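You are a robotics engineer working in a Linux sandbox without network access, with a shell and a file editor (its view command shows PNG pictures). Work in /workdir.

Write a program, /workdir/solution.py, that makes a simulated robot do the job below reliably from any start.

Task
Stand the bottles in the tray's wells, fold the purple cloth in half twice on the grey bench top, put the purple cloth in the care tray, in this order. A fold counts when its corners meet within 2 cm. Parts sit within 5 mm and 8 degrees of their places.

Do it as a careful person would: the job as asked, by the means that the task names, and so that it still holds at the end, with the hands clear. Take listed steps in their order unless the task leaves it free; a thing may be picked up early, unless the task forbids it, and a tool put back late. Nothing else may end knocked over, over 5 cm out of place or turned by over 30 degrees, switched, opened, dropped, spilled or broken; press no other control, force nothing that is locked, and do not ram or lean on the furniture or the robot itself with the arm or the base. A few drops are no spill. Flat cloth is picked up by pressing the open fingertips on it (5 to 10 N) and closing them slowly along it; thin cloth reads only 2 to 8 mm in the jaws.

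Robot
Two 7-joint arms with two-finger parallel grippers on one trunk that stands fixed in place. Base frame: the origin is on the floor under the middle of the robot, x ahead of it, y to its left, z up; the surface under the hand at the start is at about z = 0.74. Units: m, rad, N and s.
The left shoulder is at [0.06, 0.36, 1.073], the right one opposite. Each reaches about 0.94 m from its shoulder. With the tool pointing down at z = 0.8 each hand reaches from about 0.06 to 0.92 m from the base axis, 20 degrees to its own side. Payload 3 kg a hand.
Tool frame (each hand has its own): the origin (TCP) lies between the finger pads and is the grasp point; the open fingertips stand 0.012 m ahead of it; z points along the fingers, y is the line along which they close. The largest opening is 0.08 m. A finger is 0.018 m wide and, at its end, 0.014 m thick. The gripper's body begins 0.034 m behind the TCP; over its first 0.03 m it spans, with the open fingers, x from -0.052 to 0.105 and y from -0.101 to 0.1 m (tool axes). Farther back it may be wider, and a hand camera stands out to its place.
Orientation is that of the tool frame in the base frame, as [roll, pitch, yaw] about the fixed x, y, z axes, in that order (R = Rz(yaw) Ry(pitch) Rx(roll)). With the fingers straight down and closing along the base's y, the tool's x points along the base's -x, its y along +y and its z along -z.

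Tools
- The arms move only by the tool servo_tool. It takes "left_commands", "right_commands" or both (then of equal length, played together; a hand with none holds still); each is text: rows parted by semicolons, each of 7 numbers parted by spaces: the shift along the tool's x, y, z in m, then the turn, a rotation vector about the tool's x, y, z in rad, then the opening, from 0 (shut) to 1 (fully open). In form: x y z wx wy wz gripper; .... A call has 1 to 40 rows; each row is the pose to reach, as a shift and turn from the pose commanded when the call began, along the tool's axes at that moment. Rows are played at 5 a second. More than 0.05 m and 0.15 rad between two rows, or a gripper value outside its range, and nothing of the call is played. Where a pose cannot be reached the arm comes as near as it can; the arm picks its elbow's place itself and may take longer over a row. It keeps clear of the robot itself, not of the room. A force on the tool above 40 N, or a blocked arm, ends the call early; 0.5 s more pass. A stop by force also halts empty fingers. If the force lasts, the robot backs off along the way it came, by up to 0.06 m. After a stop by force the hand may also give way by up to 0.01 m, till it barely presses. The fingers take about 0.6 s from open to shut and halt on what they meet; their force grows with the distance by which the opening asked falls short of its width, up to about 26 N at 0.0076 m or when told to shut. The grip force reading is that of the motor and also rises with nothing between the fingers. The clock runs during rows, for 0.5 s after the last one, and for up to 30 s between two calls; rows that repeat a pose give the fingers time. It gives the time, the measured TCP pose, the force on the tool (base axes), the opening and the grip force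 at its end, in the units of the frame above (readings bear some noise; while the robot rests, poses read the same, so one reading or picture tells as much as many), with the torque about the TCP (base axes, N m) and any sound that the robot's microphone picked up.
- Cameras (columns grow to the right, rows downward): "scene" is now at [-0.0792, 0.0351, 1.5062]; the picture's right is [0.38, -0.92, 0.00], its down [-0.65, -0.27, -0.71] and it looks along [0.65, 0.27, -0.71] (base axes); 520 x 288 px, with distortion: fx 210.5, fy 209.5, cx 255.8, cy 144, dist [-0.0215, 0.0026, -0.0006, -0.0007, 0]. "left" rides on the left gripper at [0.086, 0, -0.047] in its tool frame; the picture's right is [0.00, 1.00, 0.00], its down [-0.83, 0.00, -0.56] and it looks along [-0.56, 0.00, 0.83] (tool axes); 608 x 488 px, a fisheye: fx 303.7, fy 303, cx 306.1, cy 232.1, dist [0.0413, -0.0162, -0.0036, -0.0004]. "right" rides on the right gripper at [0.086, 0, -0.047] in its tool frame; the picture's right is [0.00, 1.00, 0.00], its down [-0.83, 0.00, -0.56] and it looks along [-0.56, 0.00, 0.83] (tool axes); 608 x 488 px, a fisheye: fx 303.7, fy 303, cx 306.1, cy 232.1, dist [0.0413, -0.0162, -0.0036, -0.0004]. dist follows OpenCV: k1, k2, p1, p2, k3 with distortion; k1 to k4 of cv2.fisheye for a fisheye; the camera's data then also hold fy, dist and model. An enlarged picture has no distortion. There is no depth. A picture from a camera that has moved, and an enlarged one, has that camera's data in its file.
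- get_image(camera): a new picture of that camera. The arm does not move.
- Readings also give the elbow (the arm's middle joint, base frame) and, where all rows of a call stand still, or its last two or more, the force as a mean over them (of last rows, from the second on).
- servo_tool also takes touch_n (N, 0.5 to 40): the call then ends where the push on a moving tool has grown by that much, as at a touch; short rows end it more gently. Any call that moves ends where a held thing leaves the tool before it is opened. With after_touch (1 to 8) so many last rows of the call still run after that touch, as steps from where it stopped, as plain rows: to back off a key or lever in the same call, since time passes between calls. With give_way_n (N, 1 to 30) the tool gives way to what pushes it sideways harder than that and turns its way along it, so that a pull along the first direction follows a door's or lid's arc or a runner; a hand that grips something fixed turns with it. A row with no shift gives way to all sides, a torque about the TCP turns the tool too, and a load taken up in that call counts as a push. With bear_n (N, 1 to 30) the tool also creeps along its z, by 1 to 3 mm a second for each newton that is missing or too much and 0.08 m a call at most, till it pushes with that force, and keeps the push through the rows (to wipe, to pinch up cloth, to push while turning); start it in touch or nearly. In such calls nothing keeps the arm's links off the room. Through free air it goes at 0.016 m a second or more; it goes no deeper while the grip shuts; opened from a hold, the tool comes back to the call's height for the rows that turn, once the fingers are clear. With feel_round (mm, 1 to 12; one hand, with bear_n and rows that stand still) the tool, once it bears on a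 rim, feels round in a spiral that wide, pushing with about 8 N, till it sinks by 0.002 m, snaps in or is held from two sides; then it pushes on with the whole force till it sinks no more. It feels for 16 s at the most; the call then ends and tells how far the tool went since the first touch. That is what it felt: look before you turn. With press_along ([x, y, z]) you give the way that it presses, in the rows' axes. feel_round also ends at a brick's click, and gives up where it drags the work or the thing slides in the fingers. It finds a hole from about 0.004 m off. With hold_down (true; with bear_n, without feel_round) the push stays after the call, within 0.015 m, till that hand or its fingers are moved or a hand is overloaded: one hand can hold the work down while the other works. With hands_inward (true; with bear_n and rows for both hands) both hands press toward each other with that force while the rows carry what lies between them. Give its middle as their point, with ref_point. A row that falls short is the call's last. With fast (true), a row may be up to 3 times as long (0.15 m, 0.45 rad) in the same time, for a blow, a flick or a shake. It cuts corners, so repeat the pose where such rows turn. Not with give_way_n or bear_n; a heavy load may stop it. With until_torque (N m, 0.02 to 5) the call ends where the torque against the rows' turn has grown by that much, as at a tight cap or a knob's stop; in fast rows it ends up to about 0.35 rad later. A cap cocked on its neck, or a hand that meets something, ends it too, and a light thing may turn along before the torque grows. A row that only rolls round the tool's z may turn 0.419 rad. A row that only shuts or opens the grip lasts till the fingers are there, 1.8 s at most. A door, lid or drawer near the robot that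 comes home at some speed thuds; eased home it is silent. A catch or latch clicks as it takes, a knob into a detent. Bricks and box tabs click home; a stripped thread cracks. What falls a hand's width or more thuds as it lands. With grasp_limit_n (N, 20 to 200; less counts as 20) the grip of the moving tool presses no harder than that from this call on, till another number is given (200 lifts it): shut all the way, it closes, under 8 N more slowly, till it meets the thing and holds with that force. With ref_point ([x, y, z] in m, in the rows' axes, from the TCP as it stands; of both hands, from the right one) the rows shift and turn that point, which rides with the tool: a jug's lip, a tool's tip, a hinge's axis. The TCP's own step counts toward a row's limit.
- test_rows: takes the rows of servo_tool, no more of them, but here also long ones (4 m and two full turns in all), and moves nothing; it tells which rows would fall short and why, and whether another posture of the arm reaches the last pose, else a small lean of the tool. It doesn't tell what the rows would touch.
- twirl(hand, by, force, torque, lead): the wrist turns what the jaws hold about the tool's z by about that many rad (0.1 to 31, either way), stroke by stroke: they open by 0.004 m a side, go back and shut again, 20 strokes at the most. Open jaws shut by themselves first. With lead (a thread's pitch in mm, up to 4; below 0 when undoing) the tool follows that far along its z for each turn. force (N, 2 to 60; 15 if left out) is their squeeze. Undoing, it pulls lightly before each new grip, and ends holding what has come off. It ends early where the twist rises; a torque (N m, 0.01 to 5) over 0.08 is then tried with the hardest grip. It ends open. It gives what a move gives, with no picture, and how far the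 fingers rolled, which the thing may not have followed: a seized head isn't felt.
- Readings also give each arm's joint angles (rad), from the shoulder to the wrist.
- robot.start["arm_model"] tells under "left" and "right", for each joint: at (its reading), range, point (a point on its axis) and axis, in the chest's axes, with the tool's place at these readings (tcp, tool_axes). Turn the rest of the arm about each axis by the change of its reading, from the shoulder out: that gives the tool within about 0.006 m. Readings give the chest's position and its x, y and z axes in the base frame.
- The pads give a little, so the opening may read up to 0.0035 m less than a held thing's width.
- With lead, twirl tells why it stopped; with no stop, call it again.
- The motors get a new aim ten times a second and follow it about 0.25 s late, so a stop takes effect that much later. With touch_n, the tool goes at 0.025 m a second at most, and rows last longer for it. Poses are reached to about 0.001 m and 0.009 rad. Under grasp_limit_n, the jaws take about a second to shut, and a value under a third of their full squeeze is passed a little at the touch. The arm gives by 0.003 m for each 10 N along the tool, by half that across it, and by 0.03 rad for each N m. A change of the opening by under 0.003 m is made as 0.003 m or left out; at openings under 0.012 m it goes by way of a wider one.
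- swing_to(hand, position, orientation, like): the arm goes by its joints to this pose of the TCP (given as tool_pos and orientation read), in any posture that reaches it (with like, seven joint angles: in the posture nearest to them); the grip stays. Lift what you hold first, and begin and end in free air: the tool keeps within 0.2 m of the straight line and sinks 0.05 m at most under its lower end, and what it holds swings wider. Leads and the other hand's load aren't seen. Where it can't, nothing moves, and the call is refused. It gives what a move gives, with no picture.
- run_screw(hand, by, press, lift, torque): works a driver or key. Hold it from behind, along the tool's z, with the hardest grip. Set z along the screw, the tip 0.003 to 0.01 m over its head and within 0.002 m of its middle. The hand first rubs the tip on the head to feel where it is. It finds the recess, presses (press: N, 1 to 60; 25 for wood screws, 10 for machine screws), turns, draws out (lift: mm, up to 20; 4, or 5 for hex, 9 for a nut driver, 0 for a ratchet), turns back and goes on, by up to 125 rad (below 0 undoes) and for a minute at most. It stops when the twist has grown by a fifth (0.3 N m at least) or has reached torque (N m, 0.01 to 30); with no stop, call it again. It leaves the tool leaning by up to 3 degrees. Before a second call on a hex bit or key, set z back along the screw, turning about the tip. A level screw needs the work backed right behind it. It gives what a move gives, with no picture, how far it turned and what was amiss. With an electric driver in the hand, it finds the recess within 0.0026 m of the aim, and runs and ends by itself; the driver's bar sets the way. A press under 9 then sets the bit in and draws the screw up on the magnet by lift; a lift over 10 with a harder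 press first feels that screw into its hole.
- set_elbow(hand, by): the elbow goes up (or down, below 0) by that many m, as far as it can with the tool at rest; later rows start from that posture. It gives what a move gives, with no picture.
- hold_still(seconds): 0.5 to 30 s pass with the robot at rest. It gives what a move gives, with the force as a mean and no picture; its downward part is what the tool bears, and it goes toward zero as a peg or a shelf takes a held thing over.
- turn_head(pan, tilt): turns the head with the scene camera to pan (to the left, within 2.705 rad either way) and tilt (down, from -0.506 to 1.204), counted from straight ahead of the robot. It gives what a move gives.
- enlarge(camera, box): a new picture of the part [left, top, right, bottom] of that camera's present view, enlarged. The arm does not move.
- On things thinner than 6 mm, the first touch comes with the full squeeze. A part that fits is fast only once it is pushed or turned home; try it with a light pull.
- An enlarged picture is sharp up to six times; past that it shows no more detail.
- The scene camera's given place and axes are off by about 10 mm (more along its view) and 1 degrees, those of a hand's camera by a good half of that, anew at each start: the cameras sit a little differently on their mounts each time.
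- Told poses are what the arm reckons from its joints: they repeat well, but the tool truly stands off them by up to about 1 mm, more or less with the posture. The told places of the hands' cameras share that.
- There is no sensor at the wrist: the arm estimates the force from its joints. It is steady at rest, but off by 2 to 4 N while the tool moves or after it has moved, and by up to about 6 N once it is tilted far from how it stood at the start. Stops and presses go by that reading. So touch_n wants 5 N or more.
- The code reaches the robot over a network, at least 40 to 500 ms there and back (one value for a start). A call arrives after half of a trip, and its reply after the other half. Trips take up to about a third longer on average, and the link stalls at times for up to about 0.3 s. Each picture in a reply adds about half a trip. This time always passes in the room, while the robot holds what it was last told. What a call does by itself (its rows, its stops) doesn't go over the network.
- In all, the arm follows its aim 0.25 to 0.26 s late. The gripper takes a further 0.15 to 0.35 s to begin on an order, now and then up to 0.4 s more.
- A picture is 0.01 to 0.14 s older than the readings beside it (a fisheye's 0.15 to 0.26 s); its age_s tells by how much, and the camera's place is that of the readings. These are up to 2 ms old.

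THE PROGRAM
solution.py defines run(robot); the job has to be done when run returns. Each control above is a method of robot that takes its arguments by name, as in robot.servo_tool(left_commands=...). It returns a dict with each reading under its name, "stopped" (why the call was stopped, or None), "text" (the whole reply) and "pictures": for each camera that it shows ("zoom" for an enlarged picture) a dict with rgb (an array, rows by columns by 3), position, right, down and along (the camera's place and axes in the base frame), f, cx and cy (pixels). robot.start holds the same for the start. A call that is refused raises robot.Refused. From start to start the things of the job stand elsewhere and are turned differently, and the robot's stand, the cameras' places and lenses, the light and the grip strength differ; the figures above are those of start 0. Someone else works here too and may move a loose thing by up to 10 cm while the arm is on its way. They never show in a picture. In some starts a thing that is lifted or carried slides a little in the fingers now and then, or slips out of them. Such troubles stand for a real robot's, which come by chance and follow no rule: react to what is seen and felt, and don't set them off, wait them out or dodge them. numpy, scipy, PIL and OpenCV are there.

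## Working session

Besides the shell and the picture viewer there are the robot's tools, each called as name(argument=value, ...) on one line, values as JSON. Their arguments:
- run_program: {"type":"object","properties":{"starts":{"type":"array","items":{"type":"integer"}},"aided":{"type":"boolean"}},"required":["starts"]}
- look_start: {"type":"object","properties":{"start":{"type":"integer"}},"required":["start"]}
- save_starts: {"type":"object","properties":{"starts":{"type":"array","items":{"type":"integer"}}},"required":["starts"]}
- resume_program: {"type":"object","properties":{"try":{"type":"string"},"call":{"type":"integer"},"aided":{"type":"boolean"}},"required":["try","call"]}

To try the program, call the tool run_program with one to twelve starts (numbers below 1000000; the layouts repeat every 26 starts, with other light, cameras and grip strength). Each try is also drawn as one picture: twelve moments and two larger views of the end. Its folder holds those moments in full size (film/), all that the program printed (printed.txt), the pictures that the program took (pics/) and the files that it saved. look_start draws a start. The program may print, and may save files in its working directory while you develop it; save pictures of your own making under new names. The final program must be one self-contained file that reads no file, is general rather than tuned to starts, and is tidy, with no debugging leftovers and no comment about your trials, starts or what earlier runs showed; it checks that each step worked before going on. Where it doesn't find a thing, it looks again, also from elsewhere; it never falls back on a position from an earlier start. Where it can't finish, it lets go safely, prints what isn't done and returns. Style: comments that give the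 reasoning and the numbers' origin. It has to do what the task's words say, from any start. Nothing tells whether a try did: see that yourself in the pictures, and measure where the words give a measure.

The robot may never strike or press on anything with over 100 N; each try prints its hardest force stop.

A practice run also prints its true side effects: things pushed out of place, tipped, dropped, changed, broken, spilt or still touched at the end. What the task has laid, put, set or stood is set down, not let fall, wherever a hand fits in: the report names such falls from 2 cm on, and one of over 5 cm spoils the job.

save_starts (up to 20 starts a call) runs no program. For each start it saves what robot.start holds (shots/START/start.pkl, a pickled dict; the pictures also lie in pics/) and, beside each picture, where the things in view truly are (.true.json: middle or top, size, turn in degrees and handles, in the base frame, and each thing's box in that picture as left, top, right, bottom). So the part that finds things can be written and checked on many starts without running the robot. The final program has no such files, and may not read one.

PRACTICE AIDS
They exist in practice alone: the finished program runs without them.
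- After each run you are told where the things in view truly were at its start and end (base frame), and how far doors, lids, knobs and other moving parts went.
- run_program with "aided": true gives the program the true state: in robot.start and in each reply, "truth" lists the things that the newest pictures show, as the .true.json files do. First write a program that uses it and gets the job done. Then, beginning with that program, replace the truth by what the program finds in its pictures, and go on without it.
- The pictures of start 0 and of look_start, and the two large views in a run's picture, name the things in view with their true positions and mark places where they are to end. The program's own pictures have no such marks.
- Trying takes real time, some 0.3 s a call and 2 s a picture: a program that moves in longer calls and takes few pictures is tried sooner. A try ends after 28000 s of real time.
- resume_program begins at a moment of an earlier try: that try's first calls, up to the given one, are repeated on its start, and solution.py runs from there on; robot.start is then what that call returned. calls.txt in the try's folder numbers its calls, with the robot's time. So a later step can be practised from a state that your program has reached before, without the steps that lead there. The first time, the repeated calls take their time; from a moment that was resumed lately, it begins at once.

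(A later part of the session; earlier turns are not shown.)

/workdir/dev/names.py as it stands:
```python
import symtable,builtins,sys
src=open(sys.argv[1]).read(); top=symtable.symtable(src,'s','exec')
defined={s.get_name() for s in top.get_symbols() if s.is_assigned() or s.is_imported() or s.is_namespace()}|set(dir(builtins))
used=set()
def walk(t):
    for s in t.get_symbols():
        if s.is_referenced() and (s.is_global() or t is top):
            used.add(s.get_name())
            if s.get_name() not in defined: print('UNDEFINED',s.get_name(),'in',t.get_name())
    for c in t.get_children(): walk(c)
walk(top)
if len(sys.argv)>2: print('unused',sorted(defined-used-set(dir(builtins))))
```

```bash
cd /workdir && cat src/p2_bench.py src/p4_outline.py src/p9_main.py
```

```text
# ------------------------------------------------------------------------------ looking round

# Places and yaws from which the two cameras see all of the workspace, each set from another
# side. From each they look twice, with these leans: near, and far.
OVERVIEWS = ({"left": ([0.38, 0.36], -0.2), "right": ([0.38, -0.16], 0.2)},
             {"left": ([0.60, 0.34], -1.2), "right": ([0.55, -0.22], 1.0)},
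             {"left": ([0.55, 0.20], 0.4), "right": ([0.55, -0.30], 0.0)})
OVERVIEW_LEANS = (0.42, 0.0)


def within_reach(hand, pose):
    """The pose, drawn toward the shoulder as far as it takes."""
    inward = unit(SHOULDER[hand][:2] - pose[:2])
    for _ in range(40):
        if reach_left(hand, pose) > 0:
            break
        pose = shifted(pose, 0.01 * inward)
    return pose


def hand_clearance(pose, opening, points):
    """The gap between a hand and the nearest of some points.

    The hand is three boxes in the tool's axes: fingers, body with camera, and wrist.
    """
    spread = opening / 2 + 0.028
    boxes = np.array([[[-0.012, -spread, -0.034], [0.012, spread, FINGERTIP]],
                      [[-0.052, -0.101, -0.120], [0.105, 0.101, -0.034]],
                      [[-0.070, -0.070, -0.300], [0.070, 0.070, -0.120]]])
    local = ((points - pose[:3]) @ tool_axes(pose))[:, None]
    outside = np.maximum(boxes[:, 0] - local, local - boxes[:, 1])
    gaps = np.where(outside.max(-1) > 0, length(np.maximum(outside, 0)), outside.max(-1))
    return gaps.min(initial=1.0)


class Bench:
    """What was last seen on the bench, and the ways of looking at it anew."""

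    def __init__(self, rig):
        self.rig = rig
        self.tray = None
        self.bottles = {}           # where each stands, be it on the bench or in its well
        self.cloth = self.bare = None
        self.edge = self.lane = None    # x of the front edge; y of the clear strip to fold on

    def overview(self, turn=0):
        rig, pictures = self.rig, []
        for lean in OVERVIEW_LEANS:
            rig.move_hands({hand: [raised(rig.aim[hand], max(rig.aim[hand][2], 1.0)),
                                   pose_at(xy, 1.13, yaw, lean)]
                            for hand, (xy, yaw) in OVERVIEWS[turn].items()})
            pictures += [rig.look(hand) for hand in HANDS]
        rig.unwind(*HANDS)
        self.cloth, self.bare = cloth_cells(pictures), bare_cells(pictures)
        return pictures

    def search(self, spot):
        """Look over the bench, from further sides if need be, till spot(pictures) finds a thing."""
        pictures = []
        for turn in range(len(OVERVIEWS)):
            pictures += self.overview(turn)
            found = spot(pictures)
            if found is not None:
                return found
        return None

    def go_over(self, tray):
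        view = pose_to_view(at_height(tray, TRAY_RIM_Z), 0.35, 0.0, -0.35)
        self.rig.travel("left", within_reach("left", view))

    def over_tray(self):
        """Find the tray anywhere on the bench, and look straight down on it."""
        def spot(pictures):
            tray = spot_tray(pictures)
            if tray is None:
                return None
            self.go_over(tray)
            return spot_tray([self.rig.look("left")])

        tray = self.search(spot)
        if tray is None:
            raise Setback("the tray is nowhere to be seen")
        return tray

    def calibrate(self):
        """Find the tray, and use it to learn how the hands' cameras sit on their mounts."""
        rig = self.rig
        tray = self.over_tray()
        pictures = [rig.look_closely("left", tray_box(tray))]
        # Turning the hand shows a camera's offset, shifting it sideways shows its twist.
        views = {"left": [(0.9, 0, 0), (0, 0.15, 0.15), (-1.5, -0.1, 0), (0, 0.1, -0.2)],
                 "right": [(0.2, 0.1, -0.3), (0.5, 0.2, -0.1), (1.9, 0.2, 0)]}
        for hand, other in (HANDS, HANDS[::-1]):
            rig.park(other)
            for yaw, lean, aside in views[hand]:
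                pose = pose_to_view(at_height(tray, TRAY_RIM_Z) + [0, aside, 0], 0.35, yaw, lean)
                rig.move(hand, within_reach(hand, pose))
                pictures.append(rig.look_closely(hand, tray_box(tray)))
        tray, mounts, share = fit_mounts(tray, pictures)
        if share < 0.55:
            raise Setback("the tray did not look the same from all sides")
        self.tray = tray
        rig.mount.update(mounts)

    def survey(self):
        self.calibrate()
        self.find_edge()
        return True

    def find_tray(self):
        """Look down on the tray, after a search if it has gone, and fit its place anew."""
        self.go_over(self.tray)
        rough = spot_tray([self.rig.look("left")])
        if rough is None or length(rough[:2] - self.tray[:2]) > 0.05:
            rough = self.over_tray()
        rough[2] = self.tray[2] + wrap(rough[2] - self.tray[2], np.pi)
        picture = self.rig.look_closely("left", tray_box(rough))
        fits = [fit_tray(rough, picture, rough=True)]
        if length(rough[:2] - self.tray[:2]) < 0.012:
            fits.append(fit_tray(self.tray, picture))
        tray, share = max(fits, key=lambda fit: fit[1])
        if share < 0.4:
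            raise Setback("the tray can't be made out")
        self.tray = tray

    def find_bottles(self):
        """The foot and axis of each bottle that does not stand in its well."""
        def spot(pictures):
            tray = spot_tray(pictures)
            if tray is None or length(tray[:2] - self.tray[:2]) > 0.015:
                self.find_tray()
            places = {bottle: spot_bottle(pictures, bottle) for bottle in BOTTLES
                      if not stands_in_well(pictures, self.tray, bottle)}
            if not all(places.values()):
                return None
            # Upright and so near to its well's middle, a bottle can only be in it.
            return {bottle: (foot, axis) for bottle, (foot, axis) in places.items()
                    if axis[2] < 0.5 or length(foot[:2] - on_tray(self.tray, bottle.well)) > 0.008}

        places = self.search(spot)
        if places is None:
            self.find_tray()
            raise Setback("a bottle is nowhere to be seen")
        self.bottles = {bottle: on_tray(self.tray, bottle.well) for bottle in BOTTLES}
        self.bottles.update({bottle: (foot + bottle.height / 2 * axis)[:2]
                             for bottle, (foot, axis) in places.items()})
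        return places

    def find_cloth(self):
        def spot(pictures):
            cells = WORKSPACE.xy[cloth_cells(pictures)]
            # Even as a tight heap it covers more than a square of 7 cm.
            return cells.mean(0) if len(cells) * WORKSPACE.cell**2 > 0.07**2 else None

        place = self.search(spot)
        if place is None:
            raise Setback("the cloth is nowhere to be seen")
        return place

    def find_edge(self):
        """Find the bench's front edge, which the robot stands square to."""
        rig = self.rig
        self.overview()
        x, y = WORKSPACE.xy[:, 0, 0], WORKSPACE.xy[0, :, 1]
        rough = np.median(x[self.bare[:, np.abs(y) < 0.2].argmax(0)]) - WORKSPACE.cell
        rig.move_hands({"left": [pose_to_view(np.array([rough + 0.10, 0.05, BENCH_Z]), 0.36, 0.0, -0.4)],
                        "right": [PARK["right"]]})
        picture = rig.look_closely("left", cube(np.array([rough, 0.03, BENCH_Z]), [0.04, 0.2, 0]))
        along = np.linspace(-0.15, 0.2, 60)
        (edge,), share = fit_edges(
            lambda edge: [(picture, Edge(at_height(np.c_[0 * along + edge, along], BENCH_Z),
                                         np.array([-1.0, 0, 0]), "light"))],
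            [rough], [0.02], (0.02, 0.005, 0.002))
        if share < 0.4:
            raise Setback("the bench's front edge can't be made out")
        self.edge = edge

    def choose_lane(self):
        """Choose where along the front edge to fold, as near to the robot's middle as may be."""
        x, y = WORKSPACE.xy[:, 0, 0], WORKSPACE.xy[0, :, 1]
        # The flat cloth needs bare top, and the hands beside it need room for their cameras.
        free = self.bare[(x > self.edge + 0.02) & (x < self.edge + 0.33)].mean(0) > 0.96
        spare = ndimage.distance_transform_edt(free) * WORKSPACE.cell - CLOTH_SIDE / 2
        obstacles = self.obstacles(cloth=False)
        for i in np.flatnonzero(spare > -0.05):
            spare[i] = min(spare[i], *(
                hand_clearance(pose, 0.04, obstacles) + 0.01 for by in (0.0, 0.15, 0.3)
                for pose in hand_poses(stance([self.edge + by, y[i]], LOW_Z, WIDEST)).values()))
        self.lane = y[(np.minimum(spare, 0.05) - 0.05 * np.abs(y)).argmax()]

    def obstacles(self, but=None, cloth=True):
        """Points on the tops of what stands about."""
        ring = heading(np.arange(8) * np.pi / 4)
        tray = Grid(-TRAY_HALF, TRAY_HALF + 0.001, 0.011).xy.reshape(-1, 2)
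        solid = np.abs(tray - COMPARTMENT).max(1) > 0.10
        points = [at_height(on_tray(self.tray, tray[solid]), TRAY_RIM_Z)]
        if cloth:
            # A heap of this cloth stands 5 to 7 cm high at its peak.
            points.append(at_height(WORKSPACE.xy[::2, ::2][self.cloth[::2, ::2]], BENCH_Z + 0.06))
        for bottle, xy in self.bottles.items():
            if bottle != but:
                points += [at_height(xy + bottle.CAP_RADIUS * ring, TRAY_FLOOR_Z + bottle.height)]
                points += [at_height(xy + bottle.radius * ring, TRAY_FLOOR_Z + share * bottle.shoulder)
                           for share in (0.5, 0.75, 1.0)]
        return np.concatenate(points)




# ------------------------------------------------------------------------------ the cloth's outline

CLOTH_SIDE = 0.29           # measured from corner to corner on the cloth lying flat

# A point of the outline, and how likely it is one of the cloth's own four corners.
Tip = namedtuple("Tip", "index xy trust")


def enclosed(polygon):
    """A polygon's area; below zero if it runs clockwise."""
    return (across(polygon) * np.roll(polygon, -1, 0)).sum() / 2


def cloth_mask(picture, grid, z):
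    """The cells of a level grid that show cloth, and those that the picture shows at all."""
    points = at_height(grid.xy, z)
    seen = picture.sees(points)
    return ndimage.binary_opening(seen & (purple(picture, picture.project(points)) > 0.5)), seen


class Outline:
    """The cloth seen from above: points 1 mm apart, anticlockwise round it."""

    def __init__(self, picture, middle, z):
        grid = Grid(middle - 0.30, middle + 0.30, 0.001)
        mask, seen = cloth_mask(picture, grid, z)
        mask = ndimage.binary_fill_holes(largest_patch(mask))
        self.area = mask.sum() * grid.cell**2
        if self.area < 0.05 * CLOTH_SIDE**2:
            raise Setback("the cloth is not where it was seen")
        self.grid, self.picture = grid, picture
        self.depth = ndimage.distance_transform_edt(mask) * grid.cell
        self.whole = not (ndimage.binary_dilation(mask, iterations=3) & ~seen).any()
        self.middle = grid.xy[mask].mean(0)
        contour = max(cv2.findContours(mask.astype(np.uint8), cv2.RETR_EXTERNAL,
                                       cv2.CHAIN_APPROX_NONE)[0], key=len)[:, 0, ::-1]
        points = ndimage.gaussian_filter1d(grid.place(contour), 1.5, axis=0, mode="wrap")
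        if enclosed(points) < 0:
            points = points[::-1]
        steps = np.cumsum(length(points - np.roll(points, 1, 0)))
        even = np.arange(0, steps[-1], 0.001)
        self.points = np.stack([np.interp(even, steps, axis, period=steps[-1])
                                for axis in points.T], 1)

    def deepest(self, xy, within):
        """The place near xy that lies farthest inside the outline."""
        depth = np.where(length(self.grid.xy - xy) <= within, self.depth, -1)
        return self.grid.place(np.unravel_index(depth.argmax(), depth.shape))

    def angles(self, first, last):
        """At each point, the inner angle between the stretches so many mm before and after it."""
        before, after = (np.roll(self.points, sign * last, 0) - np.roll(self.points, sign * first, 0)
                         for sign in (1, -1))
        return (bearing(before) - bearing(after)) % (2 * np.pi)

    def tips(self):
        """The outline's points. A true corner is square both near its tip and farther off."""
        bend = self.angles(0, 16)
        sharpest = (bend == ndimage.minimum_filter1d(bend, 41, mode="wrap")) & (bend < 2.7)
        # Blur rounds off the last 5 mm of a corner.
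        misfit = ((self.angles(5, 18) - 1.6) / 0.28)**2 + ((self.angles(5, 38) - 1.57) / 0.30)**2
        return [Tip(i, self.points[i], 0.1 + 0.7 * np.exp(-misfit[i] / 2))
                for i in np.flatnonzero(sharpest)]

    def is_hem(self, first, second):
        """Whether the outline runs from one corner to the next as a whole, straight hem."""
        count = (second.index - first.index) % len(self.points)
        chord = second.xy - first.xy
        aside = (np.roll(self.points, -first.index, 0)[:count] - first.xy) @ across(unit(chord))
        return (min(first.trust, second.trust) > 0.25 and abs(length(chord) - CLOTH_SIDE + 0.008) < 0.019
                and np.abs(aside).max(initial=0) < 0.02)

    def near_hem(self):
        """The left and right corner of a whole hem that faces the robot, or None."""
        for left, right in permutations(self.tips(), 2):
            if abs(turn_of(left.xy, right.xy)) < 0.5 and self.is_hem(left, right):
                return np.array([left.xy, right.xy])
        return None

    def near_corners(self):
        """The left and right end of a side that faces the robot squarely.

        They are taken from the sides that meet there, as the very corners may droop.
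        """
        x, y = self.points[self.points[:, 0] < self.points[:, 0].min() + 0.03].T
        return np.array([[np.median(x[np.argsort(np.abs(y - end + inward))[:30]]), end]
                         for end, inward in ((y.max(), 0.03), (y.min(), -0.03))])

    def quad(self):
        """The four points of the outline that span the most area, anticlockwise."""
        hull = cv2.convexHull(self.points.astype(np.float32))[:, 0].astype(float)
        best = (0.0, None)
        for a in hull:
            # With a and c as a diagonal, the other two lie farthest from it on either side.
            aside = across(hull - a) @ (hull - a).T
            c = np.ptp(aside, axis=1).argmax()
            if np.ptp(aside[c]) > best[0]:
                best = (np.ptp(aside[c]), [a, hull[aside[c].argmin()], hull[c], hull[aside[c].argmax()]])
        return np.array(best[1])

    def corners_from(self, direction):
        """The quad's corners, anticlockwise from the one that lies most in this direction."""
        quad = self.quad()
        return np.roll(quad, -(unit(quad - quad.mean(0)) @ heading(direction)).argmax(), 0)

    def is_folded(self, times):
        """Whether this is the outline of the cloth halved once or twice."""
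        short, long = sorted(cv2.minAreaRect(self.points.astype(np.float32))[1])
        # The rolled creases and the blur add some 6 mm to a neat fold's outline.
        return (abs(short - CLOTH_SIDE / 2 - 0.006) < 0.018 and abs(long - CLOTH_SIDE / times - 0.006) < 0.022
                and self.area > 0.86 * short * long)


def turn_of(left, right):
    """How far the line between two places is turned from lying straight across the robot's front."""
    return wrap(bearing(left - right) - np.pi / 2)


# ------------------------------------------------------------------------------ the job

def let_go_safely(bench):
    """After a setback: set down what a hand still holds, and lift both hands clear."""
    rig = bench.rig
    shut = [hand for hand in HANDS if rig.opening[hand] == 0]
    for hand in shut:
        if holds_cap(rig, hand):
            rig.touch_down(hand, LOW_Z)
            let_go_of_bottle(rig, hand)
    if any(holds_cloth(rig, hand) and rig.opening[hand] == 0 for hand in shut):
        # It may hang in front of the bench, so it is drawn back on before it is let go.
        middle = np.mean([rig.aim[hand][:2] for hand in shut], axis=0)
        back = np.array([bench.edge + 0.26, bench.lane]) - middle
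        rig.move_hands({hand: [raised(shifted(rig.aim[hand], 0.6 * back), max(rig.aim[hand][2], 0.82)),
                               np.r_[rig.aim[hand][:2] + back, LOW_Z + 0.02, rig.aim[hand][3:5], 0]]
                        for hand in shut}, speed=0.16)
    rig.grip({hand: CAP_OPENING for hand in HANDS})
    # Hands that are close together also part, or the arms might block each other.
    apart = 0.05 * (length(rig.aim["left"][:2] - rig.aim["right"][:2]) < 0.2)
    rig.move_hands({hand: [shifted(raised(rig.aim[hand], max(rig.aim[hand][2], CRUISE_Z)),
                                   [0, SIDE[hand] * apart])] for hand in HANDS})


def persist(bench, move, goes):
    """Repeat a move till it reports its step done, or fails time after time. Returns whether done."""
    failures = 0
    for _ in range(goes):
        try:
            if move():
                return True
            failures = 0
        except (Setback, bench.rig.robot.Refused) as setback:
            print("Setback:", setback)
            with suppress(Setback, bench.rig.robot.Refused):
                let_go_safely(bench)
            failures += 1
            if failures == 8:
                break
    return False


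def run(robot):
    bench = Bench(Rig(robot))
    cloth = Cloth(bench)
    steps = [("finding the tray and the bench's edge", bench.survey, 3),
             ("standing the bottles in the wells", lambda: stand_bottles(bench), 40),
             ("folding the cloth twice and putting it in the tray", cloth.advance, 60)]
    while steps and persist(bench, *steps[0][1:]):
        steps.pop(0)
    with suppress(Setback, robot.Refused):
        bench.rig.park(*HANDS)
    print("Not done: " + "; ".join(name for name, _, _ in steps) if steps else "Done.")
```

```bash
cd /workdir && cat src/p5_handling.py
```

```text
# ------------------------------------------------------------------------------ handling cloth

NARROWEST, WIDEST = 0.118, 0.25     # spans: the hands all but touch; a whole hem between them
LOW_Z = BENCH_Z + 0.024             # the tips pass 1 cm over cloth that lies on the bench
HANG_Z = 1.10                       # a cloth held near a corner hangs clear of the bench
OVERHANG = 0.015                    # this much cloth stands out level past the edge; 0.025 droops
EDGE_TILT = 0.6                     # tilted so far, the lower finger gets under the overhang
ANY_YAW = np.arange(-4, 4, 0.4)
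PINCH_OPENING = 0.028               # so narrow a pinch takes the top layer only


def stance(xy, z, span, turn=0.0, tilt=0.0):
    """Both hands side by side about a middle. With a tilt, the fingers point away from the robot."""
    return np.array([xy[0], xy[1], z, span, turn, tilt])


def hand_poses(stance):
    """The hands' poses in a stance: cameras outward, jaws closing across the line between them."""
    z, span, turn, tilt = stance[2:]
    # Close together, or one behind the other, the wrists have to lean apart to clear each other.
    lean = np.clip(0.2 + 0.1 * abs(turn) - 2.0 * (span - 0.12), 0.0, 0.3)
    out = span / 2 * across(heading(turn))
    return {hand: np.array([*(stance[:2] + SIDE[hand] * out), z, turn - SIDE[hand] * np.pi / 2,
                            lean, SIDE[hand] * tilt]) for hand in HANDS}


def stance_on(left, right, z, tilt=0.0):
    return stance((left + right) / 2, z, length(left - right), turn_of(left, right), tilt)


def present_stance(rig):
    left, right = (rig.aim[hand] for hand in HANDS)
    return stance_on(left[:2], right[:2], (left[2] + right[2]) / 2, left[5])


def through(*stances):
    return {hand: [hand_poses(s)[hand] for s in stances] for hand in HANDS}


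def take_stance(rig, goal):
    """Bring both hands into a stance: turn them while they are well apart, then close in."""
    apart = raised(goal, CRUISE_Z + 0.03) + [0, 0, 0, 0.12, 0, 0]
    routes = through(apart, raised(goal, max(goal[2], 0.86)), goal)
    rig.move_hands({hand: [raised(rig.aim[hand], max(rig.aim[hand][2], CRUISE_Z))] + routes[hand]
                    for hand in HANDS})


def holds_cloth(rig, hand):
    """Empty jaws shut to 0.0002 or less; one layer keeps them 0.0009 apart."""
    return rig.width(hand) > 0.0006


def press(rig, *hands):
    """Lower the fingertips, hand by hand, till they bear on the cloth under them."""
    for hand in hands:
        pose = rig.aim[hand]
        rig.play({hand: [(raised(pose, z), rig.opening[hand])
                         for z in np.arange(pose[2], BENCH_Z + 0.0104, -0.0015)]}, touch_n=5)


def pinch(rig, *hands):
    """Press the open fingertips on the cloth and close them slowly along it."""
    empty = hands
    for opening in (PINCH_OPENING, 0.04):
        rig.grip({hand: opening for hand in empty})
        press(rig, *empty)
        rig.play({hand: [(rig.aim[hand], share * opening)
                         for share in np.r_[1, np.linspace(1, 0, 8), 0]] for hand in empty}, bear_n=7)
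        rig.grip({hand: 0.0 for hand in empty})
        empty = [hand for hand in hands if not holds_cloth(rig, hand)]
        if not empty:
            return
        rig.move_hands({hand: [raised(rig.aim[hand], LOW_Z)] for hand in empty})
    if len(empty) == len(hands):
        raise Setback("the fingers got no cloth")


def slide(rig, goals):
    """Press on the cloth and slide it over the bench, which is smoother than the pads."""
    press(rig, *goals)
    tracks = rig.legs({hand: [raised(goal, rig.aim[hand][2])] for hand, goal in goals.items()},
                      speed=0.09, turn=0.11)
    rig.play({hand: [(rig.aim[hand], rig.opening[hand])] + track + track[-1:]
              for hand, track in tracks.items()}, bear_n=4)
    rig.move_hands({hand: [raised(rig.aim[hand], BENCH_Z + 0.06)] for hand in goals}, speed=0.12)


def let_go_of_cloth(rig, *hands):
    rig.grip({hand: 0.04 for hand in hands})
    rig.move_hands({hand: [shifted(rig.aim[hand], [0, 0, 0.08])] for hand in hands}, speed=0.12)


def room_for(poses, opening, obstacles):
    """The least that any of these (hand, pose) has to spare, in reach or in clearance."""
    return min(min(reach_left(hand, pose) - 0.01, hand_clearance(pose, opening, obstacles))
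               for hand, pose in poses)


def roomiest_hand(bench, at, to, turn, yaws, opening):
    """A hand with room to go from one place to another, turning on its way, and its two poses."""
    obstacles = bench.obstacles(cloth=False)

    def poses(yaw):
        return [pose_at(at + u * (to - at), BENCH_Z + 0.014, yaw + u * turn) for u in (0, 0.5, 1)]

    def merit(choice):
        hand, yaw = choice
        room = room_for([(hand, pose) for pose in poses(yaw)], opening, obstacles)
        # The left hand is the one that is over the cloth already.
        return min(room, 0.015) - 0.001 * abs(yaw + turn / 2) - 0.002 * (hand == "right"), room

    hand, yaw = max(product(HANDS, yaws), key=merit)
    return (hand, *poses(yaw)[::2]) if merit((hand, yaw))[1] > 0 else None


def shove(bench, at, to, turn, closing=None):
    """Slide and turn the cloth with one wide-open hand, its jaws along a given bearing or any."""
    rig = bench.rig
    yaws = ANY_YAW if closing is None else closing + np.pi * np.arange(-2.5, 3)
    plan = roomiest_hand(bench, at, to, turn, yaws, FULL_OPENING)
    if plan is None:
        raise Setback("there is no room for a hand on the cloth")
    hand, start, goal = plan
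    rig.park(OTHER[hand])
    rig.opening[hand] = FULL_OPENING
    rig.travel(hand, raised(start, LOW_Z + 0.004))
    slide(rig, {hand: goal})


def fetch(bench, outline):
    """Lift the cloth out of the tray, or out of a tight spot, and lay it on the clear strip."""
    rig, lane = bench.rig, np.array([bench.edge + 0.16, bench.lane])
    places = [outline.deepest(outline.middle + by * unit(lane - outline.middle), 0.02)
              for by in (0.0, 0.03, 0.06, 0.09)]
    plan = next(filter(None, (roomiest_hand(bench, at, at, 0.0, ANY_YAW, 0.04) for at in places)), None)
    if plan is None:
        raise Setback("no hand can get at the cloth")
    hand, start, _ = plan
    rig.park(OTHER[hand])
    rig.opening[hand] = PINCH_OPENING
    rig.travel(hand, raised(start, LOW_Z + 0.012))
    pinch(rig, hand)
    rig.move(hand, within_reach(hand, raised(start, HANG_Z)), pose_at(lane - [0.04, 0], HANG_Z),
             pose_at(lane - [0.04, 0], 0.96), pose_at(lane + [0.08, 0], LOW_Z + 0.02), speed=0.16)
    let_go_of_cloth(rig, hand)


def take_overhang(bench, ready):
    """Take cloth that overhangs the bench's edge by its two faces, which leaves it unmarked.

    From these poses over the cloth the hands tilt. The lower finger goes down in front of the
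    cloth, in under it and up to the edge; it stays there while the upper one shuts on it.
    """
    rig = bench.rig
    poses = {hand: np.r_[pose[:5], SIDE[hand] * EDGE_TILT] for hand, pose in ready.items()}
    closing = np.array([np.cos(EDGE_TILT), 0, np.sin(EDGE_TILT)])

    def lower_tip_at(pose, ahead, up, opening=FULL_OPENING):
        tips = [bench.edge + ahead, pose[1], BENCH_Z + up] + opening / 2 * closing
        return np.r_[tips - FINGERTIP * tool_axes(pose)[:, 2], pose[3:]]

    def along(*places):
        return {hand: [lower_tip_at(pose, *place) for place in places] for hand, pose in poses.items()}

    def withdraw():
        rig.move_hands({hand: [shifted(rig.aim[hand], [0.01, 0, 0.05]), pose]
                        for hand, pose in ready.items()}, speed=0.12)

    for hand, pose in ready.items():
        rig.swing(hand, pose_at([0.45, pose[1] + 0.12 * SIDE[hand]], 0.98, pose[3]), ELBOW_OUT)
    rig.opening.update({hand: FULL_OPENING for hand in poses})
    rig.move_hands({hand: [pose] for hand, pose in ready.items()})
    try:
        rig.move_hands(along((-0.034, 0.02)), speed=0.16)
        rig.move_hands(along((-0.034, -0.028), (-0.003, -0.028), (-0.002, 0.004)), speed=0.06)
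    except Setback:
        withdraw()
        raise
    # The jaws lag behind their order by about a row more than the arm does.
    openings = np.r_[np.linspace(FULL_OPENING, 0, 11), 0, 0]
    stopped = rig.play({hand: [(lower_tip_at(pose, -0.002, 0.004, before), opening)
                               for before, opening in zip(openings, openings[1:])]
                        for hand, pose in poses.items()})
    rig.grip({hand: 0.0 for hand in poses})
    if stopped or not all(holds_cloth(rig, hand) for hand in poses):
        rig.grip({hand: 0.015 for hand in poses})
        rig.move_hands(along((-0.03, 0.005, 0.015)), speed=0.1)
        withdraw()
        raise Setback("the fingers missed the overhanging cloth")
    rig.move_hands({hand: [shifted(rig.aim[hand], [0, 0, 0.02])] for hand in poses}, speed=0.1)


def stretch(rig):
    """Part the hands till the cloth between them is taut. Returns a span just short of that."""
    goal = present_stance(rig)
    goal[3] = WIDEST
    rig.play(rig.legs(through(goal), speed=0.05), touch_n=5)
    return max(present_stance(rig)[3] - 0.006, NARROWEST)


def draw(bench, span):
    """Hang the held cloth in front of the bench and draw it on over the edge, like a tablecloth.

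    The edge strokes out its folds, and the corners that hung lowest come to lie nearest.
    """
    def ahead(by, z):
        return stance([bench.edge + by, bench.lane], z, span)

    bench.rig.move_hands(through(ahead(-0.04, HANG_Z - 0.02)))
    bench.rig.move_hands(through(ahead(-0.04, 0.93), ahead(0.10, 0.80), ahead(0.30, LOW_Z + 0.004)),
                         speed=0.16)
```

```bash
cd /workdir && cat src/p6_folding.py
```

```text
# ------------------------------------------------------------------------------ spreading

PINCH_INSET = 0.042         # a pinch on a hem leaves a lasting kink; 3 cm inside both hems, none


def pinch_choices(bench, outline):
    """Stances for pinching two of the outline's tips, likeliest to open the cloth first.

    Held by two neighbouring corners it hangs flat. Held anywhere else it still comes out
    wider, with corners showing for the next go.
    """
    tips = [tip for tip in outline.tips() if tip.xy[0] > bench.edge - 0.01]
    inside = {tip.index: outline.deepest(tip.xy, PINCH_INSET) for tip in tips}
    choices = []
    for left, right in permutations(tips, 2):
        choice = stance_on(inside[left.index], inside[right.index], LOW_Z + 0.004)
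        if abs(choice[4]) <= np.pi / 2:
            apart = length(left.xy - right.xy)
            neighbours = (1.5 if outline.is_hem(left, right) or outline.is_hem(right, left) else
                          0.2 if apart > CLOTH_SIDE + 0.02 else 1.0)
            merit = ((left.trust * right.trust * neighbours + 0.2 * min(apart, CLOTH_SIDE))
                     * (0.02 + ramp(choice[3], NARROWEST - 0.04, NARROWEST - 0.01)))
            choice[3] = max(choice[3], NARROWEST)
            choices.append((merit, choice))
    return ranked(choices)


def plan_spreading(bench, outline, shoved):
    """The move that best opens the cloth out, or first brings it within both hands' reach."""
    obstacles = bench.obstacles(cloth=False)
    choices = pinch_choices(bench, outline)
    able = [room_for(hand_poses(raised(choice, BENCH_Z + 0.014)).items(), PINCH_OPENING, obstacles)
            > 0.004 and min(pose[0] for pose in hand_poses(choice).values()) > bench.edge + 0.025
            for choice in choices]
    overhangs = outline.points[:, 0].min() < bench.edge + 0.002
    if any(able) and (shoved or able[0] and not overhangs):
        return spread, choices[able.index(True)]
    at = outline.deepest(outline.middle, 0.05)
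    to, turn = ((at + [0.08, 0], 0.0) if overhangs else
                (np.array([bench.edge + 0.19, bench.lane]), -choices[0][4] if choices else 0.0))
    if shoved and not overhangs or roomiest_hand(bench, at, to, turn, ANY_YAW, FULL_OPENING) is None:
        return fetch, outline
    return shove, at, to, turn


def spread(bench, choice):
    """Pinch the cloth in two places, hang it out between the hands and draw it onto the bench."""
    rig = bench.rig
    rig.opening.update({hand: PINCH_OPENING for hand in HANDS})
    take_stance(rig, choice)
    pinch(rig, *HANDS)
    hanging = stance([bench.edge + 0.12, bench.lane], HANG_Z, min(choice[3], WIDEST - 0.02))
    lifted = raised(choice, 0.95)
    rig.move_hands(through(*(lifted + u * (hanging - lifted) for u in np.linspace(0, 1, 4))))
    rig.raise_elbows(*HANDS)
    draw(bench, stretch(rig))
    let_go_of_cloth(rig, *HANDS)


# ------------------------------------------------------------------------------ folding

APEX_Z = BENCH_Z + 0.143    # half of the cloth hangs from the hands; a crease does not roll later
GRIP_INSET = 0.021          # from a corner along its hem, so that the whole pad is on cloth


def lies_ready(corners, x, lane, slack=0.005):
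    return np.abs(corners[:, 0] - x).max() < slack and abs(corners[:, 1].mean() - lane) < 0.02


def pull_hem_to_edge(bench, hem):
    """Pull the flat cloth by its near corners till they overhang. Pushed, it would pleat."""
    inward = -across(unit(hem[0] - hem[1]))
    start = stance_on(*(hem + 0.045 * inward), LOW_Z)
    start[3] -= 0.05
    bench.rig.opening.update({hand: 0.0 for hand in HANDS})
    take_stance(bench.rig, start)
    slide(bench.rig, hand_poses(stance([bench.edge - OVERHANG + 0.045, bench.lane], LOW_Z, start[3])))


def take_corners(bench, corners):
    """Take two overhanging corners. Returns how far the cloth reaches into each hand's jaws."""
    spare = np.clip(np.ptp(corners[:, 1]) - NARROWEST, 0, 2 * GRIP_INSET)
    inset = min(0.7 * spare, GRIP_INSET)        # on a narrow end, the left one gets the more
    span = max(np.ptp(corners[:, 1]) - spare, NARROWEST)
    ready = stance([bench.edge + 0.08, corners[0, 1] - inset - span / 2], 0.85, span)
    take_overhang(bench, hand_poses(ready))
    return bench.edge + 0.002 - corners[:, 0]


def see_corner(rig, hand, expected, direction):
    """The lying cloth's corner on a hand's side: its farthest point in a diagonal direction."""
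    grid = Grid(expected - 0.05, expected + 0.05, 0.001)
    picture = rig.look_closely(hand, cube(at_height(expected, BENCH_Z), [0.055, 0.055, 0.005]))
    mask, seen = cloth_mask(picture, grid, BENCH_Z + 0.002)
    places = grid.xy[mask]
    if len(places) > 200:
        corner = places[np.argsort(places @ direction)[-6:]].mean(0)
        if np.abs(corner - expected).max() < 0.045 and grid.read(seen, corner + 0.004 * direction):
            return corner
    raise Setback("the corner to fold onto can't be seen")


def lay_over(bench, targets, flaps, insets):
    """Carry the held corners over the cloth and lay them on the two opposite ones.

    Each hand's camera sees its target on the way, just before the end and once more before
    letting go, since the lower layer creeps as the fold rolls over it.
    """
    rig = bench.rig
    start = present_stance(rig)
    way = np.sign(targets[0, 0] - start[0])

    def landing():
        places = targets - np.c_[way * flaps, insets * [1, -1]]
        goal = stance_on(*places, LOW_Z)
        goal[3] = start[3]
        return goal

    def look():
        if not all(holds_cloth(rig, hand) for hand in HANDS):
            raise Setback("the cloth slipped out of the fingers")
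        return np.array([see_corner(rig, hand, target, np.array([way, SIDE[hand]]))
                         for hand, target in zip(HANDS, targets)])

    def part_way(share, z):
        return raised(start + share * (landing() - start), z)

    apex, rising = APEX_Z, [part_way(0.22, 0.83)]
    for _ in range(3):
        rig.move_hands(through(*rising, part_way(0.5, apex)), speed=0.12)
        targets = look()
        rig.move_hands(through(part_way(0.75, 0.83), part_way(0.94, 0.785)), speed=0.1)
        targets = look()
        rig.move_hands(through(landing()), speed=0.05)
        before, targets = targets, look()
        creep = way * (targets - before)[:, 0]
        if creep.max() < 0.005:
            break
        # The upper layer was too short and dragged the lower: peel it back and lift more of it.
        apex, rising = apex + 0.7 * creep.max(), [part_way(0.8, 0.83)]
    let_go_of_cloth(rig, *HANDS)


def fold_sheet(bench, hem):
    """Hang the cloth by this hem, draw it flat, and fold it back toward the robot."""
    rig = bench.rig
    flaps = take_corners(bench, hem)
    rig.move_hands(through(stance([bench.edge + 0.10, bench.lane], HANG_Z - 0.03, present_stance(rig)[3])))
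    draw(bench, stretch(rig))
    near = present_stance(rig)[0] - CLOTH_SIDE + flaps
    targets = np.c_[near, bench.lane + CLOTH_SIDE / 2 * np.array([1, -1])]
    # Let go low, the flap that stood in the jaws falls on ahead: its length and 6 mm more.
    lay_over(bench, targets, flaps + 0.006, np.full(2, GRIP_INSET))


def fold_strip(bench, corners):
    """Fold the strip's overhanging end onto its far end. Corners run from the near left one."""
    flaps = take_corners(bench, corners[:2])
    held = np.array([bench.rig.aim[hand][1] for hand in HANDS])
    # This end is laid 3 mm too far: going into the tray, the upper layers slip back by 6.
    lay_over(bench, corners[:1:-1], flaps + 0.001, np.abs(corners[:2, 1] - held))


# ------------------------------------------------------------------------------ stowing

CORNER_OVERHANG = 0.022     # a corner is narrow, so it may stand out farther than a hem


def plan_stowing(bench, flap):
    """Poses that trail the hanging quarter into the compartment along one of its diagonals.

    It is best laid the same face up and with the fingers tilted as they took it: bent any
    other way, the clamped layers shift on each other. The hand leads away from the bottles.
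    """
    middle, obstacles = on_tray(bench.tray, COMPARTMENT), bench.obstacles(cloth=False)
    half = 0.108                # of the quarter's diagonal
    choices = []
    for diagonal, face, turns, (tilt, height), lean in product(
            ([1, -1], [-1, -1]), (1, -1), (-1, 0), ((0.45, 0.044), (0.3, 0.032), (0.0, 0.03)),
            (0.0, 0.25, -0.25)):
        way = unit(on_tray(bench.tray, diagonal) - bench.tray[:2])
        yaw = bearing(way) % (2 * np.pi) + face * np.pi / 2 + turns * 2 * np.pi
        end = half - flap - 0.4 * height
        # The lowest corner touches down with the hand under way, so that it can't tuck under.
        poses = [np.r_[at_height(middle + along * way, TRAY_FLOOR_Z + up), yaw, lean, face * share * tilt]
                 for along, up, share in ((-half - 0.005, 2 * half + 0.005, 0.0),
                                          (end - 0.02, height + 0.016, 1.0), (end, height, 1.0))]
        reach = min(reach_left("left", pose) for pose in (raised(poses[0], 1.07), *poses))
        gap = min(hand_clearance(pose, 0.03, obstacles) for pose in poses)
        liking = face + tilt - 2 * abs(lean) - 0.05 * abs(yaw)
        choices.append((min(reach - 0.005, gap - 0.002, 0) + 0.001 * liking, poses))
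    return ranked(choices)[0]


def stow(bench, corner):
    """Carry the folded cloth by its four corners, so that they can't part, into the tray."""
    rig = bench.rig
    route = plan_stowing(bench, bench.edge + 0.002 - corner[0])
    ready = pose_at([bench.edge + 0.08, corner[1]], 0.85, -np.pi / 2)
    take_overhang(bench, {"left": ready})
    rig.move("left", raised(ready, 0.97), speed=0.12)
    # At this height the hanging cloth passes over the bottles.
    rig.move("left", raised(rig.aim["left"], 1.07), raised(route[0], 1.07), speed=0.16)
    if not holds_cloth(rig, "left"):
        raise Setback("the cloth slipped out of the fingers")
    rig.move("left", *route, speed=0.09)
    let_go_of_cloth(rig, "left")


# ------------------------------------------------------------------------------ the cloth step

class Cloth:
    """How far the cloth has got. Every move starts from a fresh look at it."""

    def __init__(self, bench):
        self.bench = bench
        self.place = None
        self.folds = 0
        self.loose = 0.0            # once folded: the bearing from its middle to its corners
        self.last = None            # the move that was last begun

    def view(self, z=BENCH_Z + 0.003):
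        """The whole outline from straight above, after a wider search if it has been moved."""
        rig = self.bench.rig
        for distance in (0.36 if self.folds else 0.44, 0.48, 0.52):
            pose = within_reach("left", pose_to_view(at_height(self.place, z), distance, 0.0, -0.26))
            rig.move_hands({hand: [raised(rig.aim[hand], max(rig.aim[hand][2], CRUISE_Z)), goal]
                            for hand, goal in zip(HANDS, (pose, PARK["right"]))})
            rig.unwind(*HANDS)
            rig.raise_elbows(*HANDS)
            picture = rig.look_closely("left", cube(at_height(self.place, z), [0.24, 0.24, 0]))
            try:
                outline = Outline(picture, self.place, z)
            except Setback:
                self.place = self.bench.find_cloth()
                continue
            self.place = (outline.points.min(0) + outline.points.max(0)) / 2
            if outline.whole:
                return outline
        raise Setback("the cloth can't be seen whole")

    def advance(self):
        """Look, and make the next move. Returns True once the cloth lies folded in the tray."""
        bench = self.bench
        if self.place is None:
            self.place = bench.find_cloth()
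            bench.choose_lane()
        outline = self.view()
        if self.folds and not outline.is_folded(self.folds):
            self.folds = 0
        beyond = past_compartment(bench.tray, outline.points)
        if self.folds == 2 and beyond.max() < 0.003:
            return True
        if np.mean(beyond < 0) > 0.15:
            self.folds = 0
            self.make(fetch, outline)
        else:
            (self.open_out, self.halve_strip, self.put_away)[self.folds](outline)
        return False

    def make(self, move, *how):
        """Make a move that leaves the cloth on the clear strip."""
        self.last, self.place = move, np.array([self.bench.edge + 0.15, self.bench.lane])
        move(self.bench, *how)

    def open_out(self, outline):
        bench = self.bench
        hem, ends = outline.near_hem(), outline.near_corners()
        if (self.last is pull_hem_to_edge and lies_ready(ends, bench.edge - OVERHANG, bench.lane, 0.01)
                and np.ptp(ends[:, 1]) > CLOTH_SIDE - 0.03):
            self.make(fold_sheet, ends)
            self.folds, self.loose = 1, np.pi
        elif (hem is not None and hem[:, 0].min() > bench.edge + 0.002 and not outline.is_folded(1)
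              and self.last not in (fold_sheet, fold_strip)):
            self.make(pull_hem_to_edge, hem)
        else:
            self.make(*plan_spreading(bench, outline, self.last is shove))

    def halve_strip(self, outline):
        """Turn the strip till its loose side is on the left and one end overhangs; fold it."""
        bench = self.bench
        corners = outline.corners_from(self.loose + 1.1)
        along = unit(corners[2:].mean(0) - corners[:2].mean(0))
        if along[0] > 0.98:
            corners[:2] = outline.near_corners()
        x, y = bench.edge - OVERHANG, bench.lane
        if lies_ready(corners[:2], x, y):
            self.make(fold_strip, corners)
            self.folds, self.loose = 2, np.pi / 4
            bench.find_tray()
            return
        turn = -turn_of(*corners[:2]) if along[0] > 0.98 else -bearing(along)
        # Swung round too near the edge, its corners would sweep over it and droop.
        inside, beyond = (CLOTH_SIDE / 2, 0.03) if abs(turn) > 0.3 else (0.09, 0.0)
        self.make(shove, corners[:2].mean(0) + inside * along, np.array([x + inside + beyond, y]),
                  turn, bearing(along))
        self.loose = np.pi / 2

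    def put_away(self, outline):
        """Turn the quarter till its four corners overhang, pointing at the robot; stow it."""
        bench = self.bench
        corners = outline.corners_from(self.loose)
        along = unit(corners[2] - corners[0])
        x, y = bench.edge - CORNER_OVERHANG, bench.lane
        if lies_ready(corners[:1], x, y) and abs(bearing(along)) < 0.1:
            self.folds = 0          # if it drops on the way, it is folded afresh
            self.make(stow, corners[0])
            self.folds, self.place = 2, on_tray(bench.tray, COMPARTMENT)
            return
        beyond = 0.02 if abs(bearing(along)) > 0.3 else 0.0
        self.make(shove, corners[0] + 0.095 * along, np.array([x + 0.095 + beyond, y]),
                  -bearing(along), bearing(across(along)))
        self.loose = np.pi
```

```bash
cd /workdir && ls dev && cat dev/h2.py && cat dev/e10.py dev/e12.py && cat dev/lg.sh dev/mk.sh && ls runs | tail -15
```

```text
cal.py
cl.py
col.py
e1.py
e10.py
e11.py
e12.py
e2.py
e3.py
e4.py
e5.py
e6.py
e7.py
e8.py
e9.py
fs.py
geo.py
h2.py
hooks.py
ik.py
ik10.py
ik2.py
ik3.py
ik4.py
ik5.py
ik6.py
ik7.py
ik8.py
ik9.py
last.sh
lg.sh
lib0.py
load.py
mk.sh
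mont.py
names.py
prof.py
room.py
st.py
state.py
t1.py
t2.py
t3.py
t4.py
t5.py
t6.py
t7.py
t8.py
views.py
# ---- cloth logging
NS=[0]
def tc(rig,fresh=False):
    if fresh: rig.robot.get_image(camera='scene')
    t=TRUTH.get('purple cloth')
    return None if t is None else np.array(t['own_corners'])
def gapstr(c):
    if c is None: return ''
    D=length(c[:,None]-c[None]); 
    return str(np.round(1000*(c-[0,0,0.74])).astype(int).tolist()).replace(' ','')+' gaps '+' '.join('%.0f'%(1000*D[i,j]) for i,j in ((0,1),(1,2),(2,3),(3,0),(0,2),(1,3)))
def draw_outline(o,tag,half=0.22,marks=()):
    g=Grid(o.middle-half,o.middle+half,half/200); p=o.picture
    px=p.project(at_height(g.xy[::-1,::-1],BENCH_Z+0.003)).astype(np.float32)
    im=cv2.remap(p.data['rgb'][...,::-1],px[...,0],px[...,1],cv2.INTER_AREA)
    im=np.clip(im*(190/p.grey.mean()),0,255).astype(np.uint8)
    U=lambda q:tuple(int(v) for v in (len(g.xy)-1-(np.array(q)[:2]-g.low)/g.cell)[::-1])
    for i,q in enumerate(TRUTH.get('purple cloth',{}).get('own_corners',[])):
        cv2.circle(im,U(q),3,(0,255,0) if q[2]<0.75 else (0,200,255),1); cv2.putText(im,str(i),(U(q)[0]+5,U(q)[1]),0,0.5,(0,255,0),1)
    for t in o.tips():
        if t.trust>0.15: cv2.putText(im,'%.0f'%(10*t.trust),(U(t.xy)[0]-14,U(t.xy)[1]+12),0,0.45,(255,255,255),1)
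    for q in marks: cv2.drawMarker(im,U(q),(0,0,255),cv2.MARKER_CROSS,10,2)
    cv2.putText(im,tag,(5,45),0,0.6,(0,255,255),2)
    return im
LAST={}
_view=Cloth.view
def view(self,*a,**k):
    pass
    o=_view(self,*a,**k); rig=self.bench.rig
    if AIDED: rig.robot.get_image(camera='scene')
    rect=sorted(cv2.minAreaRect(o.points.astype(np.float32))[1])
    tag='v%d #%d f%d'%(NS[0],rig.robot.n,self.folds)
    log('VIEW',tag,'t=%.0f'%rig.readings['clock'],'area %.2f'%(o.area/CLOTH_SIDE**2),'rect %.0f x %.0f fill %.2f'%(1000*rect[0],1000*rect[1],o.area/rect[0]/rect[1]),gapstr(tc(rig)))
    LAST.update(o=o,tag=tag,name=f'snap{NS[0]:02d}.png'); cv2.imwrite(LAST['name'],draw_outline(o,tag))
    pickle.dump(dict(data={k:v for k,v in o.picture.data.items()},grey=o.picture.grey,mount=rig.mount,middle=o.grid.low+0.3,truth=tc(rig),folds=self.folds,edge=self.bench.edge),open(f'view{NS[0]:02d}.pkl','wb'))
    pickle.dump(dict(mount=rig.mount,grey=rig.grey,tray=self.bench.tray,edge=self.bench.edge,lane=self.bench.lane,bare=self.bench.bare,cloth=self.bench.cloth,C={k:(v.__name__ if callable(v) else v) for k,v in self.__dict__.items() if k!='bench'},n=rig.robot.n),open(f'state{NS[0]:02d}.pkl','wb'))
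    NS[0]+=1
    return o
Cloth.view=view
_pinch=pinch
def pinch(rig,*hands):
    if LAST: cv2.imwrite(LAST['name'],draw_outline(LAST['o'],LAST['tag'],marks=[rig.aim[h] for h in hands]))
    try: _pinch(rig,*hands)
    finally: log('PINCH',[rig.width(h) for h in hands])
_letgo=let_go_of_cloth
def let_go_of_cloth(rig,*hands):
    if AIDED: log('LETGO',[rig.pose(h)[:3] for h in hands],[rig.width(h) for h in hands],gapstr(tc(rig,True)))
    _letgo(rig,*hands)
_to=take_overhang
def take_overhang(bench,poses):
    rig=bench.rig; _to(bench,poses)
    log('TOOK',[rig.pose(h)[:3] for h in poses],[rig.width(h) for h in poses],gapstr(tc(rig,True)) if AIDED else '')
    if AIDED:
      for h in poses:
        p=rig.look_closely(h,cube(rig.pose(h)[:3],[0.025,0.025,0.025]))
        cv2.imwrite(f'snap{NS[0]-1:02d}{h[0]}.png',np.clip(p.data['rgb'][...,::-1]*(200/p.grey.mean()),0,255).astype(np.uint8))
_sc=see_corner
def see_corner(rig,hand,e,d):
    r=_sc(rig,hand,e,d)
    if AIDED and hand=='right': log('MID',gapstr(tc(rig,True)))
    return r
watch('stretch','shove','see_corner','take_corners','pull_hem_to_edge','fold_sheet','fold_strip','stow','spread')
AIDED=True
def resume(robot,s):
    rig=Rig(Spy(robot)); bench=Bench(rig)
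    rig.mount['left'],rig.mount['right'],bench.tray=(np.array(v) for v in STATES[s])
    bench.bottles={b:on_tray(bench.tray,b.well) for b in BOTTLES}
    return rig,bench
STATES={1:([0.0036,-0.0064,-0.0043,-0.0115,-0.0102,-0.0076],[0.0043,0,0.0035,-0.0005,0.0002,-0.0093],[0.6899,0.4086,1.6906]),
        11:([0.004,0.0015,0.0112,0.0033,-0.0002,-0.0032],[-0.0026,0.0018,-0.0013,-0.007,-0.0024,-0.0086],[0.5963,0.3746,2.2043])}
_run=run
watch("held_bottle","spot_bottle",'fit_tilted_bottle','plan_righting','set_in_well','fetch','stands_in_well')
_cl=Bench.choose_lane
def cl(self): _cl(self); log('LANE',self.edge,self.lane,self.tray)
Bench.choose_lane=cl
_lgs=let_go_safely
def let_go_safely(bench):
    import sys
    log('SETBACK',sys.exc_info()[1],f'#{bench.rig.robot.n}'); _lgs(bench)
_cr=carrying_route
def carrying_route(bench,hand,bottle,a,b):
    r=_cr(bench,hand,bottle,a,b); log('CARRY',hand,bottle.name,np.round(1000*(r[:,2]-bottle.grip_height-BENCH_Z)).astype(int).tolist()); return r
def run(robot):
    _run(Spy(robot))
_cf=Rig.can_follow
def cf(self,hand,poses):
    r=_cf(self,hand,poses); log('CAN',hand,r,poses[3],poses[-2]); return r
Rig.can_follow=cf
# knock the bottles over on some layouts, then do the bottle step only
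_full=run
KNOCK={(0.689,0.408):(0.3,2.0,-1.6),(0.691,0.418):(3.0,-2.2,1.2),(0.669,0.377):(1.6,0.0,3.1),(0.622,0.476):(-1.5,2.6,-0.6)}
def run(robot):
    c=[t for t in robot.start['truth'] if t['name']=='care tray'][0]['centre']
    K=[v for k,v in KNOCK.items() if length(np.array(k)-c[:2])<0.002]
    if not K: return _full(robot)
    rig=Rig(Spy(robot)); bench=Bench(rig)
    persist(bench,bench.survey,3)
    places=bench.find_bottles()
    for (b,(foot,axis)),a in zip(places.items(),K[0]):
        hand='left' if foot[1]>0.05 else 'right'
        try:
            rig.park(OTHER[hand]); rig.opening[hand]=0.0
            yaw=bearing(foot-SHOULDER[hand]); z=BENCH_Z+b.height-0.004
            p=pose_at(foot[:2]-0.035*heading(a),z,yaw,0.3); q=pose_at(foot[:2]+0.04*heading(a),z,yaw,0.3)
            if min(reach_left(hand,x) for x in (p,q,raised(p,0.92)))<0: log('NOKNOCK',b.name); continue
            rig.travel(hand,p); rig.move(hand,q,speed=0.08); rig.move(hand,within_reach(hand,raised(q,0.95))); rig.opening[hand]=0.08
            log('KNOCKED',b.name)
        except Setback as e: log('KNOCKFAIL',e); let_go_safely(bench)
    print(persist(bench,lambda: stand_bottles(bench),40)); rig.park(*HANDS)
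#!/bin/bash
# usage: lg.sh RUNDIRGLOB : the log without the per-call lines
cd /workdir; for d in runs/$1*; do echo "== $d"; grep -v '^  #' $d/log.txt | grep -v -E "${2:-zzzz}" | cut -c1-200; done
#!/bin/bash
cd /workdir; cat src/p[0-9]*.py dev/hooks.py "${@/#/dev/}" > solution.py; python3 dev/names.py solution.py; date
055_start48
056_start22
057_start22
058_start27
058_start28
058_start29
058_start30
058_start31
058_start33
058_start34
058_start36
058_start37
058_start38
058_start40
058_start47
```

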